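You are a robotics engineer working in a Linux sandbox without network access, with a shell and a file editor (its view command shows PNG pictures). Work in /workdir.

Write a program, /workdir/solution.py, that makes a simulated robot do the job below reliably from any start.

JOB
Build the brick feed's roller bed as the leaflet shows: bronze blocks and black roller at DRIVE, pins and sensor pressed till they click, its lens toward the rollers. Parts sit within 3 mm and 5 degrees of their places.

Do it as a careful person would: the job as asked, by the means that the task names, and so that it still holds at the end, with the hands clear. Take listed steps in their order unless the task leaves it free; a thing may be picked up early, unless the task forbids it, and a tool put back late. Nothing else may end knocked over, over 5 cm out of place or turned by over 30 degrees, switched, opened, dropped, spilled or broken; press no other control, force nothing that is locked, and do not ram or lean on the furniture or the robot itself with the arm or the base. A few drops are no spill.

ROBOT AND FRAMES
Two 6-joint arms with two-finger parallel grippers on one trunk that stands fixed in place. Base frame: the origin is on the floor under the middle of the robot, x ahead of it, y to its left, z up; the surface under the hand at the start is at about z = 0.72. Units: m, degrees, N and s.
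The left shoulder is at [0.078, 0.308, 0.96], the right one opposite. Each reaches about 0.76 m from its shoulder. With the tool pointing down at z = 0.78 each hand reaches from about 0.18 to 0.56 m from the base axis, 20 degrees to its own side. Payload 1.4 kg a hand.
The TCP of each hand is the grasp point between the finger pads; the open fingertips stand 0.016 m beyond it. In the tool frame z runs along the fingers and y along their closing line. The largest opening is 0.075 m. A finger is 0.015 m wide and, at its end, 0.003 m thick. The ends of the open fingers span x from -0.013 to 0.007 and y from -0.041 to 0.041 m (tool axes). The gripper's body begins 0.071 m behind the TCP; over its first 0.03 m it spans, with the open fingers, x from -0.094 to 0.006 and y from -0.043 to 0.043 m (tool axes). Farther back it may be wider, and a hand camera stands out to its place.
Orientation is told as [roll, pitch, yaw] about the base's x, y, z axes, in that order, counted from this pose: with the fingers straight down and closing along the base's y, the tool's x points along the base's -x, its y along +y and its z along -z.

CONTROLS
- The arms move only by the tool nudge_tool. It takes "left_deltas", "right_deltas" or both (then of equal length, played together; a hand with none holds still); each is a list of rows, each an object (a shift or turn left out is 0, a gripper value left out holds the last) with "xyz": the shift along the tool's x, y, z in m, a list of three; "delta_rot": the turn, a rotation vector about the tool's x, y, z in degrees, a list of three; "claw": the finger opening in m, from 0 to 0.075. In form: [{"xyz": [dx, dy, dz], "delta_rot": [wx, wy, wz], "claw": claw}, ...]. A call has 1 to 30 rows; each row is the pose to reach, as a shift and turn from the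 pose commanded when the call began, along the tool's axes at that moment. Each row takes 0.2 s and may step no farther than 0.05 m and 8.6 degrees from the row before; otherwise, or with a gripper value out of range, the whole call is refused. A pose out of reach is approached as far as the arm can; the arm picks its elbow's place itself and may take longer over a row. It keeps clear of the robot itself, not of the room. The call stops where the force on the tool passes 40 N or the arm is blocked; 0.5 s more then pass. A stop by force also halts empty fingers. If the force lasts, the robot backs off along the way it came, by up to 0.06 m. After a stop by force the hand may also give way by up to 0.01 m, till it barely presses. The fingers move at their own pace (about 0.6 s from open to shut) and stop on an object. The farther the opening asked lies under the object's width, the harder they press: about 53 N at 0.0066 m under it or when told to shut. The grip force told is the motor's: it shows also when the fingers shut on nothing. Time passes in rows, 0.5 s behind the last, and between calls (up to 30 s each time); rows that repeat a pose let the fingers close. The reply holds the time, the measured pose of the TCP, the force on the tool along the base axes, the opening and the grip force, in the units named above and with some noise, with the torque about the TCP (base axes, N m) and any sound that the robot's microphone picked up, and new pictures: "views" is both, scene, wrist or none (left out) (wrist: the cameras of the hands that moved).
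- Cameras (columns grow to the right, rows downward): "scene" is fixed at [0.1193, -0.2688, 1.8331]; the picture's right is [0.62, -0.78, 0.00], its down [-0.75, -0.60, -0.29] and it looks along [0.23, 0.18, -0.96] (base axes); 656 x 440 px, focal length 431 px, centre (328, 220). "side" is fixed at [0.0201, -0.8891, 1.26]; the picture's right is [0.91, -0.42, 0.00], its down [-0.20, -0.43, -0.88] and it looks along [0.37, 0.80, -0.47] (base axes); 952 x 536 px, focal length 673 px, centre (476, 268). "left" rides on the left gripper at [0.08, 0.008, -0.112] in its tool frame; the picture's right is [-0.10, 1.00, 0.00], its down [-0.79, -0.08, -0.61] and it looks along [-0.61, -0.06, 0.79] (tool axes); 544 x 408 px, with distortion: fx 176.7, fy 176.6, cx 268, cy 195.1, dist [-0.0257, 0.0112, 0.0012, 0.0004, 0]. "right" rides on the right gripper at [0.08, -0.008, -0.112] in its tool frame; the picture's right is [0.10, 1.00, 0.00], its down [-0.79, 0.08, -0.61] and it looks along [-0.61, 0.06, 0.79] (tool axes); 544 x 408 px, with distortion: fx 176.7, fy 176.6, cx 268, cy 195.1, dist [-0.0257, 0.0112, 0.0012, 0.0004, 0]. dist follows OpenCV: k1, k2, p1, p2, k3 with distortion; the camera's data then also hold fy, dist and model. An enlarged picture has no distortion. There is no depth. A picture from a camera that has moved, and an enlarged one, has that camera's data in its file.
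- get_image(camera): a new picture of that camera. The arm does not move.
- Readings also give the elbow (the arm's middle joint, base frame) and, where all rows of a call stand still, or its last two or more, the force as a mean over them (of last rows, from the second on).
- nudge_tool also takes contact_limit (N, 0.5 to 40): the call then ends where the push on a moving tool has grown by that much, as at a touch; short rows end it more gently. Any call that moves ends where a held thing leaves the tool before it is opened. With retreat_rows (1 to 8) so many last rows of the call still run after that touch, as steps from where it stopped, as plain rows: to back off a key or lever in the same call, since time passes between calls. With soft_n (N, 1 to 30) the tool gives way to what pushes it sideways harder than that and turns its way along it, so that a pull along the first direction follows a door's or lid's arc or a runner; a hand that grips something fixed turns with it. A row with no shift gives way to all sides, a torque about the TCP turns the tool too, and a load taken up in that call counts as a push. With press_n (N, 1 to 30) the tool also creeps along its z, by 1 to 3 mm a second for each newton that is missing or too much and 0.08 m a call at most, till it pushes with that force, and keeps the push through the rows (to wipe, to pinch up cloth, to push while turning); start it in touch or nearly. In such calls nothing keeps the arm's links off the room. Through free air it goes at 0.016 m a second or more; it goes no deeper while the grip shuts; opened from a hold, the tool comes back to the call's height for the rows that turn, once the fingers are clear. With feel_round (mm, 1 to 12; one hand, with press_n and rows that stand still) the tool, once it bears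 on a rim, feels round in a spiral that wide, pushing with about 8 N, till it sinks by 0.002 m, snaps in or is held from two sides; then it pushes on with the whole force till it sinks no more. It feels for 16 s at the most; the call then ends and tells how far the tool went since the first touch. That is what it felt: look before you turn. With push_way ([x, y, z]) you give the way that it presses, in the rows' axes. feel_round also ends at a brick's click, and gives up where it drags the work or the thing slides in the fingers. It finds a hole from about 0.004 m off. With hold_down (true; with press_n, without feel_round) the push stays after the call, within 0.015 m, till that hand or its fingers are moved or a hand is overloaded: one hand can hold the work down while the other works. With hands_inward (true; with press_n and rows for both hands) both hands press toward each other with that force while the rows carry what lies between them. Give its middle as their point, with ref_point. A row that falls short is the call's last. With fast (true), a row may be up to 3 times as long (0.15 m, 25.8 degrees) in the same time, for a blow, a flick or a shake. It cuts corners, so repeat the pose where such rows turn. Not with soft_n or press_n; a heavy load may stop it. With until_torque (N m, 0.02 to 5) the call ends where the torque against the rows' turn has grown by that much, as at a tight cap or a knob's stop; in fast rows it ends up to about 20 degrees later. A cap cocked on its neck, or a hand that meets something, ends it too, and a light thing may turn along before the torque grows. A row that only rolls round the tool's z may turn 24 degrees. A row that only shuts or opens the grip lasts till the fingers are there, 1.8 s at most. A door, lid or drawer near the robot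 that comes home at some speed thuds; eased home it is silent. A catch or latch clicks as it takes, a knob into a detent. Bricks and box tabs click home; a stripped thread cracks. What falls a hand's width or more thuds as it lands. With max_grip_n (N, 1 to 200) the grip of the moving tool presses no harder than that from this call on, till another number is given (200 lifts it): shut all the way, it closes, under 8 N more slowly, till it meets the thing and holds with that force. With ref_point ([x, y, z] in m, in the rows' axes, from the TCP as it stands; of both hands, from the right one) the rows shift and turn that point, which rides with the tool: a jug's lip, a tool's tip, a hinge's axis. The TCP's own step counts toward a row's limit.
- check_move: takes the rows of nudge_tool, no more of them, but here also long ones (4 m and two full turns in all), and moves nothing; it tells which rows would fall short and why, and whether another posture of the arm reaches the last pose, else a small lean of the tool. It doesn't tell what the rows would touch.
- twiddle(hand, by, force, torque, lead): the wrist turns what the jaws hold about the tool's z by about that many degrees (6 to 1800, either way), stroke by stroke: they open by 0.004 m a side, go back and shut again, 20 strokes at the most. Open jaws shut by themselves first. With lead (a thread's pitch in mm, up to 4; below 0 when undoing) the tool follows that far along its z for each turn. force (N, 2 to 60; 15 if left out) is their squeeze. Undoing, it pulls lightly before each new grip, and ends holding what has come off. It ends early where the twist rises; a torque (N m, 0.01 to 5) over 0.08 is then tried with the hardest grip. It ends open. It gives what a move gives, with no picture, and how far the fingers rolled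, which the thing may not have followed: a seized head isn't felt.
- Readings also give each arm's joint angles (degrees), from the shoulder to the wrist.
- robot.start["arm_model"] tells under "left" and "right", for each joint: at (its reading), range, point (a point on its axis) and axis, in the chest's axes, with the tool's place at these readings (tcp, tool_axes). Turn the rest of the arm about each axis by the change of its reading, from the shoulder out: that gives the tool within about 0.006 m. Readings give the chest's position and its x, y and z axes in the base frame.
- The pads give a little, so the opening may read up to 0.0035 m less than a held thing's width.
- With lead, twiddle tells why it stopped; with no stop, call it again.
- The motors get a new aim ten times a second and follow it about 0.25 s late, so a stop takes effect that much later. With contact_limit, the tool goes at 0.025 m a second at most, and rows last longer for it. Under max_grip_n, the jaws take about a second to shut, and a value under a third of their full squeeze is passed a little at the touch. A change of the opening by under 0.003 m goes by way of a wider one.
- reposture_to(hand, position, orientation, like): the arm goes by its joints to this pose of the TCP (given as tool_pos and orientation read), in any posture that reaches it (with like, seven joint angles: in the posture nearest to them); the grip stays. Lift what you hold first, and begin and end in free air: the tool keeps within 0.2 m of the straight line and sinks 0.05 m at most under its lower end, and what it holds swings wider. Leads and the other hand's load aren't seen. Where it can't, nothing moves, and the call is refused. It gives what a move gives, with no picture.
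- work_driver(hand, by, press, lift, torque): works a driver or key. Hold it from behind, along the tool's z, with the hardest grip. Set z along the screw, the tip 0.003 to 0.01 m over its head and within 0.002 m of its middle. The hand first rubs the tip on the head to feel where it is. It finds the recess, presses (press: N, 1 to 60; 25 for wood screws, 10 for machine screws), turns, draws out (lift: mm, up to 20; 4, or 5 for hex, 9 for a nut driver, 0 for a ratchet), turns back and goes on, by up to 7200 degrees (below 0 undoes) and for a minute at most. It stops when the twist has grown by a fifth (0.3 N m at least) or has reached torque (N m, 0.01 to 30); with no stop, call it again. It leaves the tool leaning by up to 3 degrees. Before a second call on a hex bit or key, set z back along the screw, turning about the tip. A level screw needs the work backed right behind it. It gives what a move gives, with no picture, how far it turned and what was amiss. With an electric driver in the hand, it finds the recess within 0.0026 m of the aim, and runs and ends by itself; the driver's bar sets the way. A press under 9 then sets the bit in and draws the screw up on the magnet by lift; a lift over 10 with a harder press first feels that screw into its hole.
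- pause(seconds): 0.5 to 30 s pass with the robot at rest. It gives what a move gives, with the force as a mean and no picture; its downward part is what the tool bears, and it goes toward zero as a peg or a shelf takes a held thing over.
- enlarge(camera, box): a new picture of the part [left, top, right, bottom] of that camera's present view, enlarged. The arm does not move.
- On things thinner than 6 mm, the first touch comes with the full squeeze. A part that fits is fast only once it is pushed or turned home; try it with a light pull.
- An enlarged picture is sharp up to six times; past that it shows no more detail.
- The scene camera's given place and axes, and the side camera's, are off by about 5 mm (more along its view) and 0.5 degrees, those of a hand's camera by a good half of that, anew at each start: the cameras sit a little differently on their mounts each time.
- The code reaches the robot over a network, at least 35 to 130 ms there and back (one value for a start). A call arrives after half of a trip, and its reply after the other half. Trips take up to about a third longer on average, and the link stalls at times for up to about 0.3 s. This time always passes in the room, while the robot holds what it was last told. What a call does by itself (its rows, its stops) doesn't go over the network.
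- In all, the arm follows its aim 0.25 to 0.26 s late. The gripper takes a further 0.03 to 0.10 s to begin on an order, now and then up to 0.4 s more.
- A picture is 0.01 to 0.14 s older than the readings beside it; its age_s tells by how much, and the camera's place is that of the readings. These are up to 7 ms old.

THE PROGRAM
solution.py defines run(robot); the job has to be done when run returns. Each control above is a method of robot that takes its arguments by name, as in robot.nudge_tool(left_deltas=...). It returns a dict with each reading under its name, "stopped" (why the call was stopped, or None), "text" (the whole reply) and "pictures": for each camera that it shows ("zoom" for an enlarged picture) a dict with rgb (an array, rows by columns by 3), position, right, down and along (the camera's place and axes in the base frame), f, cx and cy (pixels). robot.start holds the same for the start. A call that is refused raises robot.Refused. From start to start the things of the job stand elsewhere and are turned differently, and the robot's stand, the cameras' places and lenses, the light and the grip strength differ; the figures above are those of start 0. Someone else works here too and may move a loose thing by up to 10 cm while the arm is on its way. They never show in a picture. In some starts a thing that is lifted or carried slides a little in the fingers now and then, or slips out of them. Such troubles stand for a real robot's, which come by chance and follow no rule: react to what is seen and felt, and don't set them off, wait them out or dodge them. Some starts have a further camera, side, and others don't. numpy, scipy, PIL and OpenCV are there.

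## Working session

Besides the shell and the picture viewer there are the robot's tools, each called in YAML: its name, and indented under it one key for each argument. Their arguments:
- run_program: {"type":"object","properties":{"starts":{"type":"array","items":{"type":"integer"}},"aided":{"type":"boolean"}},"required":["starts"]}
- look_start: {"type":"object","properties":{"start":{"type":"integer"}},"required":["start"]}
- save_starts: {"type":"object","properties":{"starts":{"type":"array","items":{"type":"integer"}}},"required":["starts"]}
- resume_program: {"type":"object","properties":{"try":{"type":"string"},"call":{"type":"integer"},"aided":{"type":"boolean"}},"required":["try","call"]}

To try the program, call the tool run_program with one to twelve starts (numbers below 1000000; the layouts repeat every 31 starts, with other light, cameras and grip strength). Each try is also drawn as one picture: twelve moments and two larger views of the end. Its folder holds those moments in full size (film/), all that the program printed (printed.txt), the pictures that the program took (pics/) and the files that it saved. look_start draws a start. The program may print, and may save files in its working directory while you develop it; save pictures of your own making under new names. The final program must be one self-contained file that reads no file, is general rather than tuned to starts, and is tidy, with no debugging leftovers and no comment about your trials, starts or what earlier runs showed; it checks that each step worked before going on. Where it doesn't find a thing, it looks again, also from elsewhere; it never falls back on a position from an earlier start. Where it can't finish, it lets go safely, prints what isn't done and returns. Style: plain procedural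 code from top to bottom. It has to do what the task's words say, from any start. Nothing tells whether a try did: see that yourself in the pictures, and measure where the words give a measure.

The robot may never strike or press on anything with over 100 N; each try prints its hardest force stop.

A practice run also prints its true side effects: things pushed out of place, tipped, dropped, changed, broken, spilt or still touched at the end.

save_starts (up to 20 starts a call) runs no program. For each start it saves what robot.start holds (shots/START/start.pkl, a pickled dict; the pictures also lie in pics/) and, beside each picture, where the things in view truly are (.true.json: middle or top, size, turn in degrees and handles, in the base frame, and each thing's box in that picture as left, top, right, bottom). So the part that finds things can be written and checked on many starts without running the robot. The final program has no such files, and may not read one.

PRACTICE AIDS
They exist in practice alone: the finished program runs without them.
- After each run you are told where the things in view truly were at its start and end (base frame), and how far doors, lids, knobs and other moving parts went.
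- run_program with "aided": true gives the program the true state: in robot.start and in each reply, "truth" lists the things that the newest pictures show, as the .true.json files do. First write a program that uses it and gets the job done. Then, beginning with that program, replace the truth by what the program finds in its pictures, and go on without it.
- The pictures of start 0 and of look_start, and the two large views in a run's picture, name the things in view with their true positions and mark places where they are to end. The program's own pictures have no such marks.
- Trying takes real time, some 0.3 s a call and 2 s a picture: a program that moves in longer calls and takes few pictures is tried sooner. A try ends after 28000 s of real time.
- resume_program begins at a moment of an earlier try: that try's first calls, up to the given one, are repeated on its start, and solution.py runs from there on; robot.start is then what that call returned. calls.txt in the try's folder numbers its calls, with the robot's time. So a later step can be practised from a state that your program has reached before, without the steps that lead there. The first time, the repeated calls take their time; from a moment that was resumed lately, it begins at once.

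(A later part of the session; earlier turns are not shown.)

```bash
cd /workdir && cat src/things.py src/survey.py
```

```text
# ------------------------------------------------------------------ the frame and the parts

BENCH = 0.72
WALL_TOP = 56.0


def frame_shape():
    pieces = [box((-81.6, 81.6), (-134.5, 134.5), (0, 6.2)), box((86, 118), (-15.8, 15.8), (0, 49.9)), box((89, 115.3), (-13.45, 13.45), (49.9, 59.8))]
    holes = []
    for x in (-70, 70):
        wall = (x - 5.95, x + 5.95)
        pieces.append(box(wall, (-134.5, 134.5), (6.2, 29.9)))
        for a, b in ((-134.5, -102.3), (-77.7, -42.3), (-17.7, 17.7), (42.3, 77.7), (102.3, 134.5)):
            pieces.append(np.vstack([box(wall, (a, b), (29.9, WALL_TOP - 1.95)),
                                     box(wall, (a + 1.35 * (a > -134), b - 1.35 * (b < 134)), (WALL_TOP,))]))
        for side in (-1, 1):
            holes.append(ring(x, 121.9 * side, WALL_TOP, 3.5))
            pieces.append(rod([(WALL_TOP, 2.95), (61, 2.95), (63.3, 1.3)], at=(x, 60 * side, 0), sides=12))
    return make_shape(pieces, holes)


def block_shape():
    pieces = [box((-4.28, 4.28), (-9.17, 9.17), (-12.75, -0.35))]
    for side in (-1, 1):
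        for end, across in ((12, (-6.42, 6.42)), (15, (6.42, 9.17)), (15, (-9.17, -6.42))):
            pieces.append(np.vstack([box((4.28 * side, end * side), across, (-12.75, 9.75)), box((6.15 * side, end * side), across, (12.75,))]))
    return make_shape(pieces, step=1.0)


def roller_shape(pulley):
    pieces = [rod([(-56, 17.2), (-55, 18), (55, 18), (56, 17.2)], 0, sides=36)]
    for side in (-1, 1):
        pieces += [rod([(56 * side, 16), (59.5 * side, 16)], 0), rod([(59.5 * side, 4), (82.5 * side, 4)], 0, sides=16)]
    return make_shape(pieces + [rod([(83, 14), (95, 14)], 0)] * pulley)


FRAME = frame_shape()
BLOCK = block_shape()
BAR = make_shape([box((-134.8, 134.8), (-7.95, 7.95), (-4.8, 4.8))], [ring(x, 0, z, 3.4) for x in (-121.9, -60, 60, 121.9) for z in (-4.8, 4.8)])
PIN = make_shape([rod([(-8.3, 7.85), (5.1, 7.85), (8.3, 6.65)]), rod([(-8.3, 2.85), (-24.2, 2.85), (-28, 1.5)], sides=12)], step=1.0)
SENSOR = make_shape([box((-9.75, 9.75), (-9.85, 9.85), (-20.6, 20.6)), rod([(9.75, 6), (12.75, 6)], 0, (0, 0, 9.5))], step=1.0)
HOLDER = make_shape([box((-84.5, 84.5), (-11.5, 11.5), (-11, 11))])

UPRIGHT, OVER = np.eye(4), turn(EX, 180)
ON_FACE, ON_END = turn(EX, 90), turn(EY, 90)
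BLOCK_RESTS = [UPRIGHT, OVER, ON_FACE, ON_END]

# For each kind: its shape, the colours of its pieces, the ways it can rest, how many there are, its half width
# and how high its wooden stand holds it (mm).
KINDS = {
    "holder": dict(shape=HOLDER, colours=["wood"], rests=[UPRIGHT], count=1, half=11),
    "drive roller": dict(shape=roller_shape(1), colours=["black", "black", "steel", "black", "steel", "bronze"], rests=[UPRIGHT], count=1, half=18, stand=2),
    "steel roller": dict(shape=roller_shape(0), colours=["steel"] * 5, rests=[UPRIGHT], count=3, half=18, stand=2),
    "bar": dict(shape=BAR, colours=["yellow"], rests=[UPRIGHT], count=2, half=8, stand=8),
    "sensor": dict(shape=SENSOR, colours=["black", "red"], rests=[UPRIGHT, OVER, ON_FACE, inverse(ON_FACE), inverse(ON_END)], count=1, half=10),
    "pin": dict(shape=PIN, colours=["red", "steel"], rests=[ON_END, UPRIGHT, OVER], count=4, half=8),
    "bronze block": dict(shape=BLOCK, colours=["bronze"] * 7, rests=BLOCK_RESTS, count=2, half=9),
    "nylon block": dict(shape=BLOCK, colours=["white"] * 7, rests=BLOCK_RESTS, count=6, half=9),
}


# How a kind can be held: the closing axis, the width there, and spots (place, how far the fingertips reach past it, cost).
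BLOCK_SPOTS = [((0, 0, 9), 6, 0.05), ((0, 0, 6), 6, 0), ((0, 0, -6), 6, 0.1), ((0, 0, 0), 3, 0.15)]
HOLDS = {
    "block": [(EX, 30, BLOCK_SPOTS), (EY, 18.5, BLOCK_SPOTS)],
    "roller": [(EY, 36, [((0, 0, 0), 9, 0), ((18, 0, 0), 9, 0.3), ((-18, 0, 0), 9, 0.3)])],
    "bar": [(EY, 16, [((x, 0, 0), depth, abs(x) / 150 + 0.1 * (depth < 3)) for x in (0, 20, -20, 60, -60) for depth in (4, 1.5)])],
    "pin": [(EY, 16, [((0, 0, 0), 5.5, 0), ((0, 0, 0), 3, 0.1), ((0, 0, 3), 3.5, 0.15)])],
    "sensor": [(EY, 20, [((0, 0, 9), 7, 0), ((0, 0, 13), 6, 0.1), ((0, 0, 0), 5, 0.15), ((0, 0, -10), 6, 0.1)])],
}


def family(name):
    return name.split()[-1]


def corners_of(shape, T):
    return carry(T, np.vstack(shape["pieces"]))


def resting(shape, T, level):
    """The pose T, raised or lowered until the shape stands on the level."""
    return pose(EZ * (level - corners_of(shape, T)[:, 2].min())) @ T


def solids(things):
    return [(thing["shape"], thing["T"]) for thing in things]


# ------------------------------------------------------------------ finding things in a view

AREA = box((170, 835), (-640, 480), (1000 * BENCH,)) * MM
WORLD = {"things": [], "bench colour": {}}


def silhouette(view, things, grow=0):
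    mask = np.zeros(view["rgb"].shape[:2], np.uint8)
    for shape, T in things:
        for piece in shape["pieces"]:
            points = carry(T, piece)
            if ((points - view["T"][:3, 3]) @ view["T"][:3, 2]).min() > 0.01:
                cv2.fillConvexPoly(mask, cv2.convexHull(np.round(16 * project(view, points)).astype(np.int32)), 1, shift=4)
    return cv2.dilate(mask, disc(grow)) > 0


def disc(radius):
    return cv2.getStructuringElement(cv2.MORPH_ELLIPSE, (2 * int(round(radius)) + 1,) * 2)


def pixels_per_mm(view, point):
    return view["f"][0] * MM / max((point - view["T"][:3, 3]) @ view["T"][:3, 2], 0.05)


def crop(view, shape, T, margin):
    """The part of a view round a shape, with a margin in millimetres."""
    uv, border = project(view, corners_of(shape, T)), margin * pixels_per_mm(view, T[:3, 3]) + 8
    h, w = view["rgb"].shape[:2]
    (x0, y0), (x1, y1) = np.clip(uv.min(0) - border, 0, (w - 16, h - 16)).astype(int), np.clip(uv.max(0) + border, 16, (w, h)).astype(int)
    return dict(view, rgb=view["rgb"][y0:max(y1, y0 + 16), x0:max(x1, x0 + 16)], c=view["c"] - (x0, y0), memo={})


def smooth_patches(view):
    """Labels of the patches that no edge crosses; 0 marks the edges."""
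    image = cv2.GaussianBlur(tones(view), (0, 0), 1.0)
    slope = np.sqrt((cv2.Sobel(image, cv2.CV_32F, 1, 0) ** 2 + cv2.Sobel(image, cv2.CV_32F, 0, 1) ** 2).max(2)) / 8
    edges = (slope > max(0.8, 3 * np.median(slope[slope > 0]))).astype(np.uint8)
    return cv2.connectedComponents(1 - cv2.morphologyEx(edges, cv2.MORPH_CLOSE, disc(2)), connectivity=4)[1]


def colour_masks(view, camera):
    """Which pixels have which colour, judged against the green of the bench. Glare counts as bench."""
    if "masks" not in view["memo"]:
        image = np.log(cv2.GaussianBlur(view["rgb"].astype(np.float32), (0, 0), 0.8) + 8)
        u, v, light = image[..., 0] - image[..., 1], image[..., 2] - image[..., 1], image.mean(2)
        if camera not in WORLD["bench colour"]:
            green = (u < -0.03) & (v < -0.03) & (light > 3)
            WORLD["bench colour"][camera] = np.median(u[green]), np.median(v[green])
        u, v = u - WORLD["bench colour"][camera][0], v - WORLD["bench colour"][camera][1]
        green = (np.abs(u) < 0.065) & (v > -0.14) & (v < 0.08)
        patches = smooth_patches(view)
        greenness = np.bincount(patches.ravel(), green.ravel()) / np.maximum(np.bincount(patches.ravel()), 1)
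        share, total = (cv2.GaussianBlur(a[::8, ::8].astype(np.float32), (0, 0), 10) for a in (green, green * light))
        light -= cv2.resize((total + 1e-4 * np.median(light)) / (share + 1e-4), light.shape[::-1])
        bench = green | (patches > 0) & (greenness > 0.15)[patches] & (u < 0.25) & ((light > -0.15) | (u < 0.1))
        plain = ~bench & (u > 0) & (u < 0.25) & (v > -0.06) & (v < 0.27)
        view["memo"]["masks"] = {
            "bench": bench, "steel": plain, "frame": plain & (v > 0.1) & (light > -0.3),
            "black": plain & (light < -0.15), "white": plain & (u > 0.1) & (v < 0.095) & (light > -0.5),
            "wood": (u > 0.23) & (u < 0.55) & (v < -0.05) & (v > -0.36), "red": (u > 0.33) & (v > -0.1),
            "yellow": (u > 0.18) & (u < 0.42) & (v < -0.38), "bronze": (u > 0.22) & (u < 0.75) & (v < -0.3),
            "cloth": (u > 0.62) & (v < -0.3), "blue": (u < -0.2) & (v > 0.3)}
    return view["memo"]["masks"]


def find_frame(view, masks):
    """The frame's pose as the view tells it, or None."""
    cells = np.stack(np.meshgrid(np.arange(0.25, 0.85, 0.005), np.arange(-0.5, 0.45, 0.005), [BENCH + 0.03], indexing="ij"), -1)[:, :, 0]
    grey = sample(masks["frame"].astype(np.float32), project(view, cells))
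    x, y = np.mgrid[-40:41, -40:41] * 5.0
    tries = []
    for yaw in range(-90, 90, 6):
        a, b = np.abs(x * np.cos(yaw * DEG) + y * np.sin(yaw * DEG)), np.abs(y * np.cos(yaw * DEG) - x * np.sin(yaw * DEG))
        fit = cv2.filter2D(grey, -1, 2.0 * ((a < 78) & (b < 135)) - ((a < 100) & (b < 157)), borderType=cv2.BORDER_CONSTANT)
        tries.append((fit.max(), yaw, cells.reshape(-1, 3)[fit.argmax()]))
    _, yaw, middle = max(tries, key=lambda t: t[0])
    T = pose((*middle[:2], BENCH)) @ turn(EZ, yaw)
    view = crop(view, FRAME, T, 70)
    found = [locate(view, FRAME, T @ turn(EZ, flip), spread_of(7, (0.5, 0.5, 3)), rounds=4) for flip in (0, 180)]
    T, _, share = max(found, key=lambda f: f[2])
    return T if share > 0.6 else None


def stencil(view, kind, T, window, scale):
    """For each colour of a kind, where it shows in a scaled window of the view."""
    low, size = window
    names = sorted(set(kind["colours"]))
    labels = np.zeros(size[::-1], np.uint8)
    pieces = [carry(T, piece) for piece in kind["shape"]["pieces"]]
    for k in np.argsort([-np.linalg.norm(piece.mean(0) - view["T"][:3, 3]) for piece in pieces]):
        hull = cv2.convexHull(np.round(16 * ((project(view, pieces[k]) - low) * scale - 0.5)).astype(np.int32))
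        cv2.fillConvexPoly(labels, hull, names.index(kind["colours"][k]) + 1, shift=4)
    return {name: (labels == k + 1).astype(np.float32) for k, name in enumerate(names)}


def match_rests(view, masks, kind, seed):
    """For each way of resting, the pose near the pixel seed whose outline covers most of the right colours."""
    shape = kind["shape"]
    middle = on_level(view, seed, BENCH + kind["half"] * MM)
    reach = (shape["radius"] + np.linalg.norm(shape["middle"])) / MM
    per_mm = pixels_per_mm(view, middle)
    step = max(0.8, reach / 50)
    scale, half, play = 1 / (step * per_mm), int(1.3 * reach / step), int(0.75 * reach / step)
    to_window = np.array([[scale, 0, half + play - 0.5 - scale * seed[0]], [0, scale, half + play - 0.5 - scale * seed[1]]])
    gain = {name: 2 * cv2.warpAffine(masks[name].view(np.uint8), to_window, (2 * (half + play),) * 2).astype(np.float32) - 1
            for name in kind["colours"]}
    best = []
    for rest in kind["rests"]:
        tries = []
        for yaw in np.arange(0, 360 if len(set(kind["colours"])) > 1 or shape is BLOCK else 180, min(10.0, 300 / reach)):
            T = resting(shape, pose(middle) @ turn(EZ, yaw) @ rest, BENCH + 0.7 * kind.get("stand", 0) * MM)
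            T[:3, 3] = on_level(view, seed, T[2, 3])
            drawn = stencil(view, kind, T, (seed - half / scale, (2 * half,) * 2), scale)
            fit = sum(cv2.matchTemplate(gain[name], drawn[name], cv2.TM_CCORR) * (1 + 3 * (name != kind["colours"][0]) * (name != "steel"))
                      for name in drawn)
            T[:3, 3] = on_level(view, seed + (np.array(cv2.minMaxLoc(fit)[3]) - play) / scale, T[2, 3])
            tries.append((fit.max(), fit.max() / sum(d.sum() for d in drawn.values()), T))
        best.append(max(tries, key=lambda t: t[0]))
    return [(gained / max(b[0] for b in best), filled, T) for gained, filled, T in best if filled > 0.25]


def set_down(view, shape, T, others):
    """Slides a pose along the line of sight until the shape lies on something; None if nothing would hold it."""
    way = view["T"][:3, 3] - T[:3, 3]
    body = shape["pieces"][0] if shape is PIN else np.vstack([*shape["pieces"], shape["points"][::5]])

    def sunk(lift):
        points = carry(pose(way / way[2] * lift * MM) @ T, body)
        return min([points[:, 2].min() - BENCH + 1.5 * MM] + [depth_in(other, carry(inverse(at), points)).min() for other, at in others]) < -2 * MM

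    lift = next((lift for lift in range(90) if not sunk(lift)), 0)
    return pose(way / way[2] * (lift + 2 * (lift > 0)) * MM) @ T if sunk(lift - 12) else None


def ray_spread(view, T, aside, along, tilt, yaw):
    """The covariance of a pose that is less sure along the line of sight (millimetres and degrees)."""
    way = np.r_[unit(view["T"][:3, 3] - T[:3, 3]), 0, 0, 0] * along * MM
    return spread_in(spread_of((aside, aside, 0.5), (tilt, tilt, yaw)) + np.outer(way, way), pose(T[:3, 3]), T)


def fit_at(view, masks, name, seed, others):
    """The thing of a kind that best explains the view near the pixel seed, or None."""
    kind, fits = KINDS[name], []
    shape, reach = kind["shape"], kind["shape"]["radius"] / MM
    for gained, filled, T in match_rests(view, masks, kind, seed):
        usual = 0.06 * (T[2, 2] > 0.9) * (shape is not PIN)
        T = set_down(view, shape, T, others) if gained > 0.7 else None
        if T is not None:
            spread = ray_spread(view, T, max(1.5, reach / 30), 1 + 0.4 * kind.get("stand", 0), 1.0, min(6, 200 / reach))
            T, _, share = locate(crop(view, shape, T, 25), shape, T, spread, others, 1 + (reach > 60))
            fits.append((share + 0.5 * gained + usual, {"kind": name, "shape": shape, "T": T, "sure": share + 0.5 * min(filled, 0.8)}))
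    return max(fits, key=lambda f: f[0])[1] if fits else None


def find_kind(view, masks, name, count, others):
    """Up to count things of a kind that the masks show, the surest first."""
    kind, masks, found = KINDS[name], dict(masks), []
    per_mm = pixels_per_mm(view, on_level(view, np.array(view["rgb"].shape[1::-1]) / 2, BENCH))
    size = int(1.3 * kind["half"] * per_mm) | 1
    length = int(max(size, kind["shape"]["radius"] / MM * per_mm)) | 1
    colour = masks[kind["colours"][0]].astype(np.float32)
    dense = cv2.blur(colour, (size, size))
    merit = (dense > 0.5) * (dense + 2 * cv2.blur(colour, (length, length)))
    for _ in range(count + 12):
        _, top, _, seed = cv2.minMaxLoc(merit)
        if top == 0 or sum(thing["sure"] > 1.15 for thing in found) >= count:
            break
        cv2.circle(merit, seed, size, 0, -1)
        thing = fit_at(view, masks, name, np.array(seed, float), others + solids(found))
        if thing and thing["sure"] > 0.85:
            found.append(thing)
            covered = silhouette(view, solids([thing]), per_mm)
            merit[covered] = 0
            masks.update({key: masks[key] & ~covered for key in kind["colours"]})
    return sorted(found, key=lambda thing: -thing["sure"])[:count]


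def large_areas(view, masks, blind):
    """The pixels of the leaflets and of cloth."""
    per_mm = pixels_per_mm(view, on_level(view, np.array(view["rgb"].shape[1::-1]) / 2, BENCH)) / 2
    areas, inside = [], silhouette(view, [({"pieces": [AREA]}, np.eye(4))])
    for mask, least, sides in ((masks["white"] & inside, 30, 4), (masks["cloth"], 15, 8)):
        small = cv2.morphologyEx((mask & ~blind)[::2, ::2].astype(np.uint8), cv2.MORPH_CLOSE, disc(2 * per_mm))
        cv2.drawContours(small, cv2.findContours(small, cv2.RETR_EXTERNAL, cv2.CHAIN_APPROX_SIMPLE)[0], -1, 1, -1)
        whole = np.zeros_like(small)
        for contour in cv2.findContours(cv2.morphologyEx(small, cv2.MORPH_OPEN, disc(least * per_mm)), cv2.RETR_EXTERNAL, cv2.CHAIN_APPROX_SIMPLE)[0]:
            hull = cv2.convexHull(contour)
            simple = [cv2.approxPolyN(hull, n) for n in range(sides, min(len(hull), 9))]
            cv2.fillConvexPoly(whole, next((p for p in simple if cv2.contourArea(p) < 1.03 * cv2.contourArea(hull)), hull), 1)
        areas.append(cv2.resize(cv2.dilate(whole, disc(1)), mask.shape[::-1], interpolation=cv2.INTER_NEAREST) > 0)
    return areas


def find_things(view, camera, wanted, known, blind):
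    """The wanted things {kind: count} in a view, apart from the known ones and outside the blind pixels."""
    masks = colour_masks(view, camera)
    paper, cloth = large_areas(view, masks, blind)
    free = silhouette(view, [({"pieces": [AREA]}, np.eye(4))]) & ~(blind | paper | cloth)
    free &= ~silhouette(view, solids(t for t in known if t["kind"] not in ("frame", "holder")), 2)
    on_frame = silhouette(view, solids(t for t in known if t["kind"] == "frame"), 2)
    found = []
    for name, count in wanted.items():
        if count > 0:
            left = {key: mask & free & ~(on_frame & (key in ("steel", "black"))) for key, mask in masks.items()}
            new = find_kind(view, left, name, count, solids(known + found))
            found += new
            if name != "holder":
                free &= ~silhouette(view, solids(new), 2)
    return found
```

```bash
cd /workdir && cat src/room.py src/motion.py src/scene.py
```

```text
# ------------------------------------------------------------------ the hand's shape and the room it has

FINGER = [np.array([(x, y, z) for z, far, thick in rows for x in (7, far) for y in (0.5, 0.5 + thick)], float)
          for rows in (((16, -6, 2.7), (-11.5, -35, 7.5)), ((-11.5, -35, 7.5), (-32, -55, 16)), ((-32, -55, 16), (-47, -100, 23), (-66, -100, 25)))]
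PALM = [box((-104, 14), (-54, 54), (-94, -62)), rod([(-205, 42), (-94, 42)], at=(-44, 0, 0), sides=10),
        box((-135, -44), (-45, 45), (-215, -135)), box((0, 80), (-14, 14), (-135, -112))]
CAMERA = carry(turn(EY, -38), box(*[(-15.5, 15.5)] * 3)) + (88, 0, -121)
GRID_CORNER, GRID_SIZE = np.array([0.0, -0.85]), (1000, 1700)
MARGINS = (0, 1.5, 3, 5, 8)


def skin(piece, spacing):
    """Points on the edges and faces of a convex piece, its corners first."""
    rng, points = np.random.default_rng(0), [piece * MM, make_shape([piece], step=spacing)["points"]]
    for a, b, c in piece[ConvexHull(piece).simplices]:
        count = int(np.linalg.norm(np.cross(b - a, c - a)) / (5 * spacing ** 2))
        points.append(rng.dirichlet((1, 1, 1), count) @ np.array([a, b, c]) * MM)
    return np.vstack(points)


FINGER_SKIN = np.vstack([skin(piece, spacing) for piece, spacing in zip(FINGER, (4, 8, 14))])
BODY_SKIN = {hand: np.vstack([skin(piece, 22) for piece in PALM] + [skin(CAMERA + 8.5 * side * EY, 10)]) for hand, side in SIDE.items()}


def hand_points(hand, width):
    finger = FINGER_SKIN + EY * width / 2 * MM
    return np.vstack([finger, finger * (1, -1, 1), BODY_SKIN[hand]])


def fingers_shape(width):
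    return make_shape([(piece + EY * width / 2) * (1, side, 1) for piece in FINGER for side in (-1, 1)], edges=False)


def cells_of(points):
    return np.clip(((points[..., :2] - GRID_CORNER) / MM).astype(np.int32), 0, np.array(GRID_SIZE, np.int32) - 1)


def stamp(heights, shape, T):
    """Raises a height map (millimetres over the bench) to the top of a shape."""
    back = inverse(T)
    for piece, planes in zip(shape["pieces"], np.split(shape["planes"], shape["first"][1:])):
        cells = cells_of(carry(T, piece))
        window = tuple(slice(a, b + 1) for a, b in zip(cells.min(0), cells.max(0)))
        xy = (np.moveaxis(np.mgrid[window], 0, -1) + 0.5) * MM + GRID_CORNER
        a, b, c, d = (planes @ back).T
        level = -(xy[..., :1] * a + xy[..., 1:] * b + d) / np.where(np.abs(c) < 1e-6, 1e-6, c)
        top, bottom = level[..., c > -1e-6].min(-1), level[..., c <= -1e-6].max(-1)
        heights[window] = np.maximum(heights[window], np.where(top >= bottom, (top - BENCH) / MM, 0))


def obstacles(without=None):
    """Height maps of all that stands on the bench but one thing, grown by each of the margins."""
    heights = WORLD["ground"].copy()
    for thing in WORLD["things"]:
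        if thing is not without:
            stamp(heights, thing["shape"], thing["T"])
    grown = [cv2.dilate(heights, disc(margin)) for margin in MARGINS]
    return np.stack([h + np.where(h > 0, margin / 2, 1.0) for h, margin in zip(grown, MARGINS)], -1).astype(np.float32)


def headroom(maps, poses, points):
    """For each pose and each margin, how many millimetres the points stay above the obstacles."""
    out = []
    for chunk in np.array_split(np.float32(poses), 1 + len(poses) * len(points) // 400000):
        world = np.float32(points) @ chunk[:, :3, :3].transpose(0, 2, 1) + chunk[:, None, :3, 3]
        cells = cells_of(world)
        out.append((((world[..., 2:] - BENCH) / MM) - maps[cells[..., 0], cells[..., 1]]).min(1))
    return np.vstack(out)


# ------------------------------------------------------------------ moving the arms

# Each arm has a model of where it truly is: six joint offsets, six more that hold only nearby, the sag of three
# joints under weight and the place of its foot. Every look at a known thing improves it.
ARMS = {}
FRICTION = np.array([0.15, 0.6, 0.25, 0.2, 0.22, 0.2])
STIFFNESS = np.array([1.4, 1.4, 1.4, 0.175, 0.175, 0.175])
NEARBY = np.array([0.3, 0.15, 0.15, 0.15, 0.25, 0.25])
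PARKED = np.array([-80.0, 4, 98, 78, 90, 0])


class Mishap(Exception):
    """A step did not go as planned."""


def joint_terms(weight):
    return np.hstack([np.eye(6), np.eye(6), np.diag(weight)[:, 1:4]])


def true_pose(hand, q=None):
    arm = ARMS[hand]
    q = arm["q"] if q is None else q
    return pose(arm["model"][15:] * MM) @ chain(hand, q + joint_terms(chain(hand, q)[2]) @ arm["model"][:15])[0]


def joints_to(hand, T):
    """The joint readings at which the tool is truly at T, or as near as the joints go."""
    model = ARMS[hand]["model"]
    q = true = joints_for(hand, pose(-model[15:] * MM) @ T)[0]
    for _ in range(2):
        q = true - joint_terms(chain(hand, q)[2]) @ model[:15]
    return np.clip(q, LOWEST + 1, HIGHEST - 1)


def take_reading(hand, reply):
    arm, q = ARMS[hand], read_joints(reply, hand)
    keep = np.exp(-np.abs(q - arm["q"]) / 20 - np.minimum(np.abs(q - arm["q"]), 0.5) * 0.4)
    fade = np.r_[np.ones(6), keep, np.ones(6)]
    arm["model"] *= fade
    arm["doubt"] = arm["doubt"] * np.outer(fade, fade) + np.diag(np.r_[np.zeros(6), NEARBY ** 2 * (1 - keep ** 2), np.zeros(6)])
    arm.update(q=q, read=read_pose(reply, hand), width=reply[hand + "_width"] / MM, force=np.array(reply[hand + "_force"]))


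def command(robot, hand, q):
    """Sends an arm in free air to the joint angles q, which also settles what pose it is commanded to."""
    T = chain(hand, q)[0]
    angles = Rotation.from_matrix(T[:3, :3] @ DOWN).as_euler("xyz", degrees=True)
    take_reading(hand, robot.reposture_to(hand=hand, position=T[:3, 3].tolist(), orientation=angles.tolist(), like=np.insert(q, 2, 0).tolist()))
    ARMS[hand]["aim"] = q


def drive(robot, hand, path, claw=None, **options):
    """Plays a path of commanded joint angles. A stop is a mishap unless the options ask for one."""
    arm = ARMS[hand]
    for first in range(0, len(path), 30):
        back, rows = inverse(chain(hand, arm["aim"])[0]), []
        for q in path[first:first + 30]:
            twist = pose_twist(back @ chain(hand, q)[0])
            rows.append({"xyz": twist[:3].tolist(), "delta_rot": (twist[3:] / DEG).tolist(), **({} if claw is None else {"claw": claw * MM})})
        reply = robot.nudge_tool(**{hand + "_deltas": rows}, **options)
        take_reading(hand, reply)
        arm["aim"] = arm["q"] if reply["stopped"] else q
        if reply["stopped"] and not options:
            raise Mishap(reply["stopped"])
    return reply


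def between(hand, a, b, pace=1.0):
    """Rows from the joint angles a to b."""
    J = chain(hand, (a + b) / 2)[1]
    count = 1 + int(max(np.abs(J[:3] * (b - a)).sum(1).max() / 0.035, np.linalg.norm(J[3:] @ (b - a)) / DEG / 6, np.abs(b - a).max() / 5) / pace)
    return [a + (b - a) * (k + 1) / count for k in range(count)]


def straight(hand, a, b):
    """Joint angles along the straight way from the tool pose a to b."""
    twist = pose_twist(inverse(a) @ b)
    count = 1 + int(np.linalg.norm(twist[:3]) / 0.02)
    return [joints_to(hand, a @ twist_pose(twist * (k + 1) / count)) for k in range(count)]


def follow(robot, hand, stops, pace=1.0, claw=None, **options):
    """Moves through joint readings, with the commands running ahead by the droop and the friction."""
    arm = ARMS[hand]
    path, before = [arm["aim"]], arm["q"]
    for q in stops:
        lead = FRICTION * np.clip((q - before) / 0.15, -1, 1)
        path += between(hand, path[-1], np.clip(q + arm["droop"] + lead, LOWEST, HIGHEST), pace)
        before = q
    start = arm["q"]
    reply = drive(robot, hand, path[1:] + path[-1:], claw, **options)
    if not reply["stopped"]:
        lag = arm["aim"] - arm["q"]
        moved = (np.abs(arm["q"] - start) > 0.1) & (np.abs(lead) >= FRICTION)
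        arm["droop"] = np.where(moved, (arm["droop"] + lag - lead) / 2, np.clip(arm["droop"], lag - FRICTION, lag + FRICTION))
    return reply


def glide(robot, hand, T, pace=0.5, claw=None, **options):
    return follow(robot, hand, straight(hand, true_pose(hand), T), pace, claw, **options)


def settle(robot, hand, T, within, tries=5):
    """Brings the tool to a pose close by, to within so many millimetres along the base's axes."""
    for _ in range(tries):
        miss = pose_twist(inverse(T) @ true_pose(hand))
        if np.all(np.abs(T[:3, :3] @ miss[:3]) < np.array(within) * MM) and np.linalg.norm(miss[3:]) < 1.2 * DEG:
            return True
        glide(robot, hand, T)
    return False


def bear(robot, hand, T, force, point, rows=4):
    """Commands the tool beyond the pose T, so far that it pushes with a force at a point of the tool."""
    arm, q = ARMS[hand], joints_to(hand, T)
    torque = chain(hand, q)[1].T / DEG @ np.r_[force, np.cross(T[:3, :3] @ point, force)]
    give = torque / STIFFNESS
    lead = FRICTION * np.clip((q + give - arm["q"]) / 0.3, -1, 1)
    aim = np.clip(q + arm["droop"] + give + lead, LOWEST, HIGHEST)
    rows = max(rows, len(between(hand, arm["aim"], aim, 0.4)))
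    return drive(robot, hand, list(np.linspace(arm["aim"], aim, rows + 1)[1:]) + [aim])


def ease(robot, hand):
    """Takes the push off a tool, so that it stays where it is."""
    arm = ARMS[hand]
    drive(robot, hand, between(hand, arm["aim"], arm["q"] + arm["droop"], 0.3))


def raised(T, millimetres):
    return pose(EZ * millimetres * MM) @ T


def travel(robot, hand, T, claw=None):
    """Goes to a tool pose, as low as keeps the hand and its load well clear of everything."""
    arm, start = ARMS[hand], true_pose(hand)
    points = hand_points(hand, max(arm["width"], claw or 0))
    if arm["held"]:
        points = np.vstack([points, carry(arm["grip"], arm["held"]["shape"]["points"][::7])])
    maps = obstacles(arm["held"])
    for level in range(40, 320, 20):
        a, b = (raised(end, max(0, level - (end[2, 3] - BENCH) / MM)) for end in (start, T))
        qa, qb = joints_to(hand, a), joints_to(hand, b)
        if headroom(maps, np.array([true_pose(hand, q) for q in [qa] + between(hand, qa, qb, 0.5)]), points)[:, -1].min() > 14:
            break
    up, down = straight(hand, start, a), straight(hand, b, T)
    follow(robot, hand, up + [qa, qb, qb] + down, claw=claw)


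def squeeze(robot, hand, claw, **options):
    drive(robot, hand, [ARMS[hand]["aim"]] * 2, claw, **options)


def park(robot, hand):
    if np.abs(ARMS[hand]["q"] - PARKED).max() > 6:
        travel(robot, hand, true_pose(hand, PARKED))


# ------------------------------------------------------------------ looking with a hand's camera

TIPS = make_shape([box((-1, 1), (-1, 1), (-300, -299))], step=0.6, lines=[
    np.array([(-32, 38, -20), (-5.9, 38, 16), (6.9, 38, 16), (6.9, 40.6, 16), (6.9, 45.5, -11.5), (6.9, 51.1, -25)]) * (1, side, 1) for side in (-1, 1)])


def close_view(robot, hand, point, size):
    """An enlarged view of a hand's camera, about size millimetres wide at a point."""
    arm = ARMS[hand]
    wide = dict(arm["lens"], T=true_pose(hand) @ arm["mount"])
    full = np.array(wide["rgb"].shape[1::-1])
    half = full / 2 * np.clip(size * MM * wide["f"][0] / np.linalg.norm(point - wide["T"][:3, 3]) / full[0], 1 / 6, 0.6)
    middle = np.clip(project(wide, point), half, full - half)
    picture = robot.enlarge(camera=hand, box=[int(v) for v in (*(middle - half), *(middle + half))])["pictures"]["zoom"]
    return make_view(picture, wide["T"] @ inverse(arm["read"] @ arm["told mount"]) @ camera_pose(picture))


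def sway(hand, T):
    """How the terms of an arm's model move a thing that its camera sees at T."""
    arm = ARMS[hand]
    _, J, weight = chain(hand, arm["q"])
    J = np.hstack([J @ joint_terms(weight), np.eye(6, 3) * MM])
    lever = T[:3, 3] - true_pose(hand)[:3, 3]
    return np.vstack([T[:3, :3].T @ (J[:3] + np.cross(J[3:].T, lever).T), T[:3, :3].T @ J[3:]])


def in_the_way(hand, but):
    """What may hide a thing from a hand's camera."""
    arm, tool = ARMS[hand], true_pose(hand)
    if arm["held"]:
        arm["held"]["T"] = tool @ arm["grip"]
    return solids(thing for thing in WORLD["things"] if thing is not but) + [(fingers_shape(arm["width"] - 1.5), tool)]


def sight(hand, view, thing, spread, least=0.6, rounds=2):
    """Finds a thing in a view of a hand's camera and corrects both its pose and the arm's model. False if it isn't there."""
    arm, T = ARMS[hand], thing["T"]
    H = sway(hand, T)
    whole = H @ arm["doubt"] @ H.T + spread
    seen, cover, share = locate(view, thing["shape"], T, whole, in_the_way(hand, thing), rounds)
    if share < least:
        return False
    gain, before = arm["doubt"] @ H.T @ np.linalg.inv(whole), true_pose(hand)
    arm["model"] -= gain @ pose_twist(inverse(T) @ seen)
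    arm["doubt"] -= gain @ (whole - cover) @ gain.T
    moved = true_pose(hand) @ inverse(before)
    view["T"] = moved @ view["T"]
    if thing["kind"] != "frame":
        thing["T"] = moved @ seen
    return True


def wake(robot, hand):
    """Parks an arm and finds how its camera sits, by the open fingertips in its view."""
    q = read_joints(robot.start, hand)
    doubt = np.diag(np.r_[np.full(6, 2.0), NEARBY, np.full(3, 0.08), np.full(3, 10.0)] ** 2)
    arm = ARMS[hand] = {"q": q, "droop": np.zeros(6), "model": np.zeros(18), "doubt": doubt, "held": None}
    command(robot, hand, np.r_[-10, PARKED[1:]])
    picture = drive(robot, hand, [arm["aim"]] * 4, 75, views="wrist")["pictures"][hand]
    arm["lens"] = make_view(picture)
    arm["mount"] = arm["told mount"] = inverse(arm["read"]) @ camera_pose(picture)
    tool = true_pose(hand)
    seen, _, share = locate(close_view(robot, hand, tool[:3, 3], 125), TIPS, tool, spread_of(3, 0.25), rounds=4)
    if share > 0.5:
        arm["mount"] = inverse(seen) @ tool @ arm["mount"]
    drive(robot, hand, between(hand, arm["aim"], PARKED))


# ------------------------------------------------------------------ surveying the bench

def arm_pixels(view):
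    """Where the arms and their platform stand in a view."""
    cube, pieces = box(*[(-1, 1)] * 3) * MM, [box((-200, 180), (-420, 420), (720, 865)) * MM]
    for hand, side in SIDE.items():
        q, tool = ARMS[hand]["q"] * DEG, true_pose(hand)
        out = np.array([np.cos(q[0]), -side * np.sin(q[0]), 0])
        shoulder = np.array([0.06, 0.3 * side, 0.96]) + 0.02 * out
        elbow = shoulder + UPPER_ARM * (np.sin(q[1]) * out + np.cos(q[1]) * EZ)
        links = [shoulder - 0.1 * EZ, elbow, carry(tool, (-0.044, 0, -0.24)), carry(tool, (-0.044, 0, -0.06))]
        pieces += [np.vstack([a + 65 * cube, b + 65 * cube]) for a, b in zip(links, links[1:])]
        pieces += [carry(tool, np.vstack([box((-10, 10), (-50, 50), (20,)), CAMERA]) * MM)]
    return silhouette(view, [({"pieces": pieces}, np.eye(4))])


def map_ground(view, camera, blind):
    """A height map of all that a view shows beside the known things: wood, cloth, leaflets and other work."""
    masks, things = colour_masks(view, camera), WORLD["things"]
    paper, cloth = large_areas(view, masks, blind)
    xy = (np.moveaxis(np.mgrid[:GRID_SIZE[0] // 2, :GRID_SIZE[1] // 2], 0, -1) * 2 + 1) * MM + GRID_CORNER

    def shown(mask, height):
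        uv = project(view, np.dstack([xy, BENCH + np.broadcast_to(height, xy.shape[:2]) * MM]))
        return (sample(mask.astype(np.uint8), uv) > 0) & in_view(view, uv)

    per_mm = pixels_per_mm(view, WORLD["frame"]["T"][:3, 3])
    rest = ~(masks["bench"] | blind | paper | cloth | silhouette(view, solids(things), 2.5 * per_mm)) & view["rgb"].any(2)
    wood = cv2.morphologyEx((rest & masks["wood"]).astype(np.uint8), cv2.MORPH_OPEN, disc(per_mm)) > 0
    other = cv2.morphologyEx((rest & ~cv2.dilate(wood.astype(np.uint8), disc(3 * per_mm)).astype(bool)).astype(np.uint8), cv2.MORPH_OPEN, disc(4 * per_mm))
    low = WORLD.setdefault("bar stand", np.zeros(GRID_SIZE, np.float32))
    for thing in things:
        if thing["kind"] == "bar" and abs(thing["T"][2, 3] - BENCH - 13 * MM) < 3 * MM:
            stamp(low, make_shape([box((-135, 135), (-40, 40), (0, 1))], edges=False), thing["T"])
    heights = np.where(low[::2, ::2] > 0, 7.0 * shown(wood, 8), 20.0 * shown(wood, 16))
    for mask, height in ((other, 45), (cloth, 55)):
        heights = np.maximum(heights, height * (shown(mask, height / 3) | shown(mask, height)))
    for contour in cv2.findContours(paper.astype(np.uint8), cv2.RETR_EXTERNAL, cv2.CHAIN_APPROX_SIMPLE)[0]:
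        corners = on_level(view, cv2.approxPolyDP(cv2.convexHull(contour), 3, True)[:, 0], BENCH)[:, :2]
        inward = (np.roll(corners, 1, 0) - corners) @ [[0, 1], [-1, 0]]
        inward *= np.sign(((corners.mean(0) - corners) * inward).sum(1))[:, None]
        front = np.argmax(inward[:, 0])
        slope = np.clip(1.7 * (xy - corners[front]) @ unit(inward[front]) / MM + 5, 0, 270)
        sheet = cv2.drawContours(np.zeros(paper.shape, np.uint8), [contour], 0, 1, -1)
        heights = np.maximum(heights, slope * np.maximum.accumulate(shown(sheet, slope), 0))
    heights[xy[..., 0] < 0.18] = 145
    WORLD["unseen"] = shown(blind | ~view["rgb"].any(2), 20) | ~shown(np.ones_like(blind), 20)
    WORLD["ground"] = cv2.resize(heights.astype(np.float32), GRID_SIZE[::-1], interpolation=cv2.INTER_NEAREST)


def scene_view(robot):
    """A sharp view of the work area, put together from enlarged pictures of the scene camera."""
    wide = make_view(robot.start["pictures"]["scene"])
    full = np.array(wide["rgb"].shape[1::-1])
    hull = cv2.convexHull(project(wide, AREA).astype(np.float32))
    low, high, size = np.maximum(hull.min((0, 1)), 0), np.minimum(hull.max((0, 1)), full), full / 4
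    tiles = []
    for index in np.ndindex(*np.ceil((high - low) / (size - 3)).astype(int)):
        a = np.clip(low + (size - 3) * index, 0, full - size)
        b = a + size
        if cv2.intersectConvexConvex(hull, np.float32([a, (b[0], a[1]), b, (a[0], b[1])]))[0] > 20:
            tiles.append(robot.enlarge(camera="scene", box=[int(v) for v in (*a, *b)])["pictures"]["zoom"])
    return stitch(tiles)


def survey(robot):
    """Finds the frame and every part that is not in its place yet."""
    for hand in SIDE:
        park(robot, hand)
    view = scene_view(robot)
    if "frame" not in WORLD:
        seen = find_frame(view, colour_masks(view, "scene"))
        if seen is None:
            raise Mishap("the frame is not in view")
        level = pose((*seen[:2, 3], BENCH)) @ turn(EZ, np.arctan2(seen[1, 0], seen[0, 0]) / DEG)
        WORLD["frame"] = {"kind": "frame", "shape": FRAME, "T": level, "placed": True}
        WORLD["things"], WORLD["scene error"] = [WORLD["frame"]], level @ inverse(seen)
    view["T"] = WORLD["scene error"] @ view["T"]
    known, blind = [thing for thing in WORLD["things"] if thing.get("placed")], arm_pixels(view)
    wanted = {name: kind["count"] - sum(thing["kind"] == name for thing in known) for name, kind in KINDS.items()}
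    WORLD["things"] = known + find_things(view, "scene", wanted, known, blind)
    map_ground(view, "scene", blind)


def calibrate(robot, hand):
    """Teaches an arm where it truly is by showing it the frame from several sides."""
    frame, foot = WORLD["frame"], np.array([0.06, 0.3 * SIDE[hand], BENCH])
    way = frame["T"][:3, 3] - foot
    further, seen = np.clip(np.linalg.norm(way) / MM - 560, -80, 60), 0
    for out, up, lean, roll, swing in ((340, 210, 0, 0, 0), (400, 160, 25, 35, -10), (300, 150, -10, -35, 10), (420, 140, 42, -15, 0)):
        travel(robot, hand, pose(foot) @ turn(EZ, np.arctan2(way[1], way[0]) / DEG + swing) @ shift(out + further, 0, up)
               @ turn(EY, -lean) @ turn(EZ, roll) @ pose(axes=DOWN))
        seen += sight(hand, close_view(robot, hand, carry(frame["T"], 0.03 * EZ), 420), frame, spread_of(0.1, 0.02), rounds=3 if seen else 8)
    if seen < 2:
        raise Mishap(f"the {hand} hand's camera does not find the frame")
    ARMS[hand]["calibrated"] = True
```

```bash
cd /workdir && cat src/plan.py src/hooks.py
```

```text
# ------------------------------------------------------------------ planning grasps

ANGLE_STEP = 5
TIGHT = np.array([np.inf, 1.6, 0.6, 0.25, 0.08, 0.0])
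TILTS = {"block": 20, "sensor": 10, "pin": 20, "roller": 0, "bar": 0}
GRASPS = {}


def grasps_of(name):
    """Tool poses in the frame of a kind of part, each row turning round one closing axis, with their widths and costs."""
    if name not in GRASPS:
        rows = []
        for axis, width, spots in HOLDS[family(name)]:
            points = hand_points("left", width + 4)
            for y, (spot, depth, cost) in itertools.product((axis, -axis), spots):
                for angle in range(0, 360, ANGLE_STEP):
                    T = pose(np.array(spot) * MM, np.c_[np.cross(y, EZ), y, EZ]) @ turn(EY, angle) @ shift(z=depth - 16)
                    rows.append((T, width, cost if depth_in(KINDS[name]["shape"], carry(T, points)).min() > MM else np.inf))
        GRASPS[name] = [np.array(column) for column in zip(*rows)]
    return GRASPS[name]


def tool_costs(hand, tools, widths, maps):
    """How awkward each tool pose is for an arm, and how many of the margins it keeps with the fingers that far apart."""
    model = ARMS[hand]["model"]
    costs, kept = np.full(len(tools), np.inf), np.zeros(len(tools), int)
    index = np.flatnonzero((tools[:, 2, 2] < -0.35) & (np.abs(tools[:, 2, 1]) < 0.65))
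    q, spare = joints_for(hand, pose(-model[15:] * MM) @ tools[index])
    edge = np.minimum(q - model[:6] - LOWEST, HIGHEST - q + model[:6]).min(1)
    fine = (edge > 2) & (spare > 1.5 * MM)
    index, edge, spare = index[fine], edge[fine], spare[fine] / MM
    costs[index] = (0.3 * np.clip(1 - edge / 12, 0, 1) + 0.4 * np.clip(1 - spare / 12, 0, 1) + 0.3 * np.clip(1 - spare / 60, 0, 1)
                    + 0.3 * (1 + tools[index, 2, 2]) + 1.5 * tools[index, 2, 1] ** 2)
    widths = np.broadcast_to(widths, len(tools))
    for width in np.unique(widths[index]):
        some, points = index[widths[index] == width], hand_points(hand, width)
        some = some[headroom(maps[..., :1], tools[some], points[::17])[:, 0] > 0]
        kept[some] = (headroom(maps, tools[some], points) > 0).sum(1)
    return costs + TIGHT[kept], kept


def grasp_costs(name, poses, maps, wanted=True):
    """For each pose of a part, each hand and each grasp: what it costs to have the hand there."""
    grasps, widths, own = grasps_of(name)
    index = np.flatnonzero(np.isfinite(own) & wanted)
    tools = (np.array(poses)[:, None] @ grasps[index]).reshape(-1, 4, 4)
    costs = np.full((len(poses), 2, len(grasps)), np.inf, np.float32)
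    for k, hand in enumerate(SIDE):
        costs[:, k, index] = tool_costs(hand, tools, np.tile(widths[index] + 6, len(poses)), maps)[0].reshape(len(poses), -1)
    return costs


def alike(name, T):
    """The poses in which a part looks the same as at T."""
    turns = {"block": [turn(EZ, a) for a in (0, 180)], "sensor": [UPRIGHT], "pin": [turn(EZ, a) for a in range(0, 360, 10)],
             "bar": [turn(EZ, a) @ turn(EX, b) for a in (0, 180) for b in (0, 180)],
             "roller": [turn(EZ, a) @ turn(EX, b) for a in (0, 180)[:1 + (name == "steel roller")] for b in range(0, 360, 10)]}
    return [T @ step for step in turns[family(name)]]


def release_poses(name, place):
    """The poses, with their costs, from which a part can be let into its place. A block goes in leaning a little."""
    rise, axis, tilts = {"block": (18, EX, (6, -6)), "roller": (0, EX, (0,)), "sensor": (0, EX, (0,)), "pin": (3, EY, (0, 5, -5, 10, -10)),
                         "bar": (1, EX, (0, 6, -6, 12, -12, 18, -18, 24, -24))}[family(name)]
    return [(raised(T @ turn(axis, tilt), rise + 0.14 * abs(tilt)), abs(tilt) / 25) for T in alike(name, place) for tilt in tilts]


def free_spots(maps, radius):
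    """A spread of spots on the bench with room for a thing of that radius."""
    room = cv2.distanceTransform(((maps[::2, ::2, 0] <= 1) & ~WORLD["unseen"]).astype(np.uint8), cv2.DIST_L2, 3) * 2
    spots = np.stack(np.meshgrid(np.arange(0.24, 0.58, 0.01), np.arange(-0.42, 0.42, 0.01)), -1).reshape(-1, 2)
    room, chosen = np.minimum(room[tuple(cells_of(spots).T // 2)], radius + 35), []
    for k in np.argsort(np.linalg.norm(spots - (0.38, 0), axis=1) / MM / 40 - room):
        if room[k] > radius + 10 and all(np.linalg.norm(spots[k] - other) > 0.06 for other in chosen):
            chosen.append(spots[k])
    return chosen[:14]


def rests_of(name):
    """The ways in which a kind of part is put down."""
    return [ON_END] if name == "pin" else KINDS[name]["rests"]


def stopovers(name, maps, rests):
    """Poses on the bench in which a part can be put down to be taken anew."""
    shape = KINDS[name]["shape"]
    poses = np.array([resting(shape, pose((*spot, BENCH)) @ turn(EZ, yaw) @ rest, BENCH)
                      for spot in free_spots(maps, min(shape["radius"] / MM, 22)) for yaw in range(0, 360, 15) for rest in rests])
    return poses[headroom(maps[..., -1:], raised(poses, 2), shape["points"][::5])[:, 0] > 0] if len(poses) else poses


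def with_tilts(name, costs):
    """The costs of putting down, where a part may be let go a little tilted and right itself."""
    rows = costs.reshape(len(costs), -1, 360 // ANGLE_STEP)
    steps = range(-TILTS[family(name)] // ANGLE_STEP, TILTS[family(name)] // ANGLE_STEP + 1)
    return np.min([np.roll(rows, step, 2) + abs(step) * 0.1 for step in steps], 0).reshape(costs.shape)


def ways_on(name, places, maps, effort):
    """What it costs to finish from each grasp; with more effort also by way of stopovers, which come with their costs."""
    goals = [goal for place in places for goal in release_poses(name, place)]
    to_go = (grasp_costs(name, [T for T, _ in goals], maps) + np.array([cost for _, cost in goals])[:, None, None]).min(0)
    poses = stopovers(name, maps, rests_of(name)[:None if effort > 1 else 1]) if effort else []
    if not len(poses):
        return to_go, [], []
    there = grasp_costs(name, poses, maps)
    putting, own = with_tilts(name, there), grasps_of(name)[2]
    for _ in range(3):
        onward = 1 + (there + to_go + own).min((1, 2))
        to_go = np.minimum(to_go, (putting + onward[:, None, None]).min(0))
    return to_go, poses, onward


def best_grasp(thing, to_go, hands=SIDE, near=None):
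    """The cheapest way to take a thing: (cost, hand, tool pose, width, opening). With near, it stays close to that tool pose."""
    name, maps = thing["kind"], obstacles(thing)
    grasps, widths, own = grasps_of(name)
    askew = (0, 12, -12, 24, -24) if family(name) in ("block", "sensor") else (0, 15, -15) if name == "pin" else (0,)
    poses = np.array([pose(T[:3, 3]) @ turn(EZ, yaw) @ pose(axes=T[:3, :3]) for T in alike(name, thing["T"]) for yaw in askew])
    costs = grasp_costs(name, poses, maps, np.isfinite(to_go).any(0)) + to_go + own
    costs += np.tile(np.abs(askew) / 20, len(poses) // len(askew))[:, None, None]
    costs[:, [hand not in hands for hand in SIDE]] = np.inf
    if near is not None:
        agree = np.einsum("ij,pik,gkj->pg", near[:3, :3], poses[:, :3, :3], grasps[:, :3, :3], optimize=True)
        costs += np.arccos(np.clip((agree - 1) / 2, -1, 1))[:, None] / DEG / 40
    p, k, g = np.unravel_index(costs.argmin(), costs.shape)
    hand, tool = list(SIDE)[k], poses[p] @ grasps[g]
    kept = tool_costs(hand, tool[None], widths[g] + 6, maps)[1][0]
    return float(costs.min()), hand, tool, widths[g], widths[g] + 6 + 1.3 * MARGINS[max(kept, 1) - 1]


def best_release(hand, goals, maps):
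    """Of (pose, cost) goals for the held part, the cheapest one, with its whole cost."""
    arm = ARMS[hand]
    tools = np.array([T for T, _ in goals]) @ inverse(arm["grip"])
    costs = tool_costs(hand, tools, round(arm["width"]) + 7, maps)[0] + [cost for _, cost in goals]
    return int(costs.argmin()), float(costs.min())


def places_for(name):
    """Where the parts of a kind belong, the far side first."""
    slots = {"bronze block": (90,), "nylon block": (30, -30, -90)}.get(name, ())
    local = {"drive roller": [shift(0, 90, 47)], "steel roller": [shift(0, y, 47) for y in (30, -30, -90)],
             "bar": [shift(x, 0, 61) @ turn(EZ, 90) for x in (70, -70)], "sensor": [shift(102, 0, 70) @ turn(EZ, 180)],
             "pin": [shift(x, y, 74.5) for x in (70, -70) for y in (122, -122)]
             }.get(name, [shift(x, y, 43) @ turn(EZ, 90) for x in (70, -70) for y in slots])
    return [WORLD["frame"]["T"] @ T for T in local]


# ---- development hooks (not part of the final program)
import time as _time, traceback as _tb, pickle as _pickle, os as _os
_LOG = open('log.txt', 'w', buffering=1); _N = {'call': 0, 'pic': 0, 't0': _time.time()}
np.set_printoptions(suppress=True, linewidth=220, precision=1)
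def _f(x):
    if isinstance(x, np.ndarray) and x.shape == (4, 4): return str(pose_twist(x) / np.r_[[MM] * 3, [DEG] * 3])
    return '%.2f' % x if isinstance(x, (float, np.floating)) else str(x)
def log(*a): print(_N['call'], *map(_f, a), file=_LOG)
def note(what, D, T=None):
    if T is not None: R = pose(axes=T[:3, :3]); D = R @ D @ inverse(R)
    log(what, D)
class _Proxy:
    def __init__(s, r): s.r = r; s.start = r.start; s.Refused = r.Refused
    def __getattr__(s, name):
        def call(**k):
            r = getattr(s.r, name)(**k); _N['call'] += 1
            if 'truth' in r: _N['truth'] = r['truth']
            if name != 'enlarge':
                h = k.get('hand') or ('left' if 'left_deltas' in k else 'right')
                o = {a: b for a, b in k.items() if 'deltas' not in a and a not in ('position', 'orientation', 'like', 'hand')}
                if o or r.get('stopped') or any(w in r['text'] for w in ('click', 'thud', 'crack', 'sound', 'heard')):
                    log('  >', name, h[0], o, 'F', np.array(r[h + '_force']), 'w', 1000 * r[h + '_width'], 'g', r[h + '_grip_force'], 'STOP' if r['stopped'] else '',
                        ' | '.join(l for l in r['text'].split('\n') if not l.startswith(('left_', 'right_', 'chest', 'truth', '- ', 'time', 'left joints', 'right joints')))[:420])
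                _RAW.append((_N['call'], name, k, {a: b for a, b in r.items() if a not in ('pictures', 'truth')}, {g: (ARMS[g].get('aim'), ARMS[g]['droop'].copy()) for g in ARMS}))
            return r
        return call
_RAW = []
def _draw(view, shape, T, others, im, col):
    for u in outline(view, shape, T, others, 900)['uv']:
        x, y = np.round(u).astype(int); im[y, x] = col
_locate = locate
def locate(view, shape, T, spread, others=(), rounds=2):
    out = _locate(view, shape, T, spread, others, rounds)
    if view['rgb'].shape[1] == 544 and 400 < view['rgb'].shape[0] < 415:
        name = next((k for k in KINDS if KINDS[k]['shape'] is shape), 'frame' if shape is FRAME else 'tips').split()[-1]
        im = (255 * (view['rgb'][:, :, ::-1] / 255.) ** 0.75).astype(np.uint8); _draw(view, shape, out[0], others, im, (255, 0, 255))
        _N['pic'] += 1; cv2.imwrite('o%04d_%d_%s.jpg' % (_N['call'], _N['pic'] % 10, name), im, [cv2.IMWRITE_JPEG_QUALITY, 93])
        R = pose(axes=T[:3, :3]); log('  see', name, out[2], R @ inverse(T) @ out[0] @ inverse(R))
        _SEEN.append((_N['call'], name, {k: v for k, v in view.items() if k not in ('memo', 'rgb')}, T, spread, [({k: s[k] for k in ('planes', 'first', 'middle', 'radius', 'pieces')}, t) for s, t in others if np.linalg.norm(t[:3, 3] - T[:3, 3]) < 0.22 + s['radius']], out))
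    return out
_SEEN = []
def checkpoint():
    W = dict(WORLD, things=[{k: v for k, v in t.items() if k != 'shape'} for t in WORLD['things']]); W.pop('frame')
    import zlib; open('state%d.z' % _N['call'], 'wb').write(zlib.compress(_pickle.dumps((W, {h: dict(a, lens=dict(a['lens'], memo={}, rgb=a['lens']['rgb'] * 0)) for h, a in ARMS.items()}, _N['scene'])), 1)); log('checkpoint')
def resume():
    if not RESUME: return False
    import zlib, base64; W, A, _N['scene'] = _pickle.loads(zlib.decompress(base64.b64decode(RESUME))); WORLD.update(W); ARMS.update(A)
    for t in WORLD['things']: t['shape'] = FRAME if t['kind'] == 'frame' else KINDS[t['kind']]['shape']
    WORLD['frame'] = WORLD['things'][0]; _N['proxy'].start = dict(_N['proxy'].start, pictures={'scene': _N['scene']}); _N['call'] = RESUME_CALL
    return True
_run = run
def run(robot):
    _N['proxy'] = _Proxy(robot)
    if not RESUME: _N['scene'] = dict(robot.start['pictures']['scene']); _N['scene']['rgb'] = _N['scene']['rgb'] * 0
    try: _run(_N['proxy'])
    except BaseException: log(_tb.format_exc()); print('crash')
    log('end', _time.time() - _N['t0']); _pickle.dump((_RAW, _SEEN, WORLD.get('frame', {}).get('T')), open('raw.pkl', 'wb'))
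def dev_steps(steps): return DEV_STEPS(steps) if 'DEV_STEPS' in globals() else steps
```

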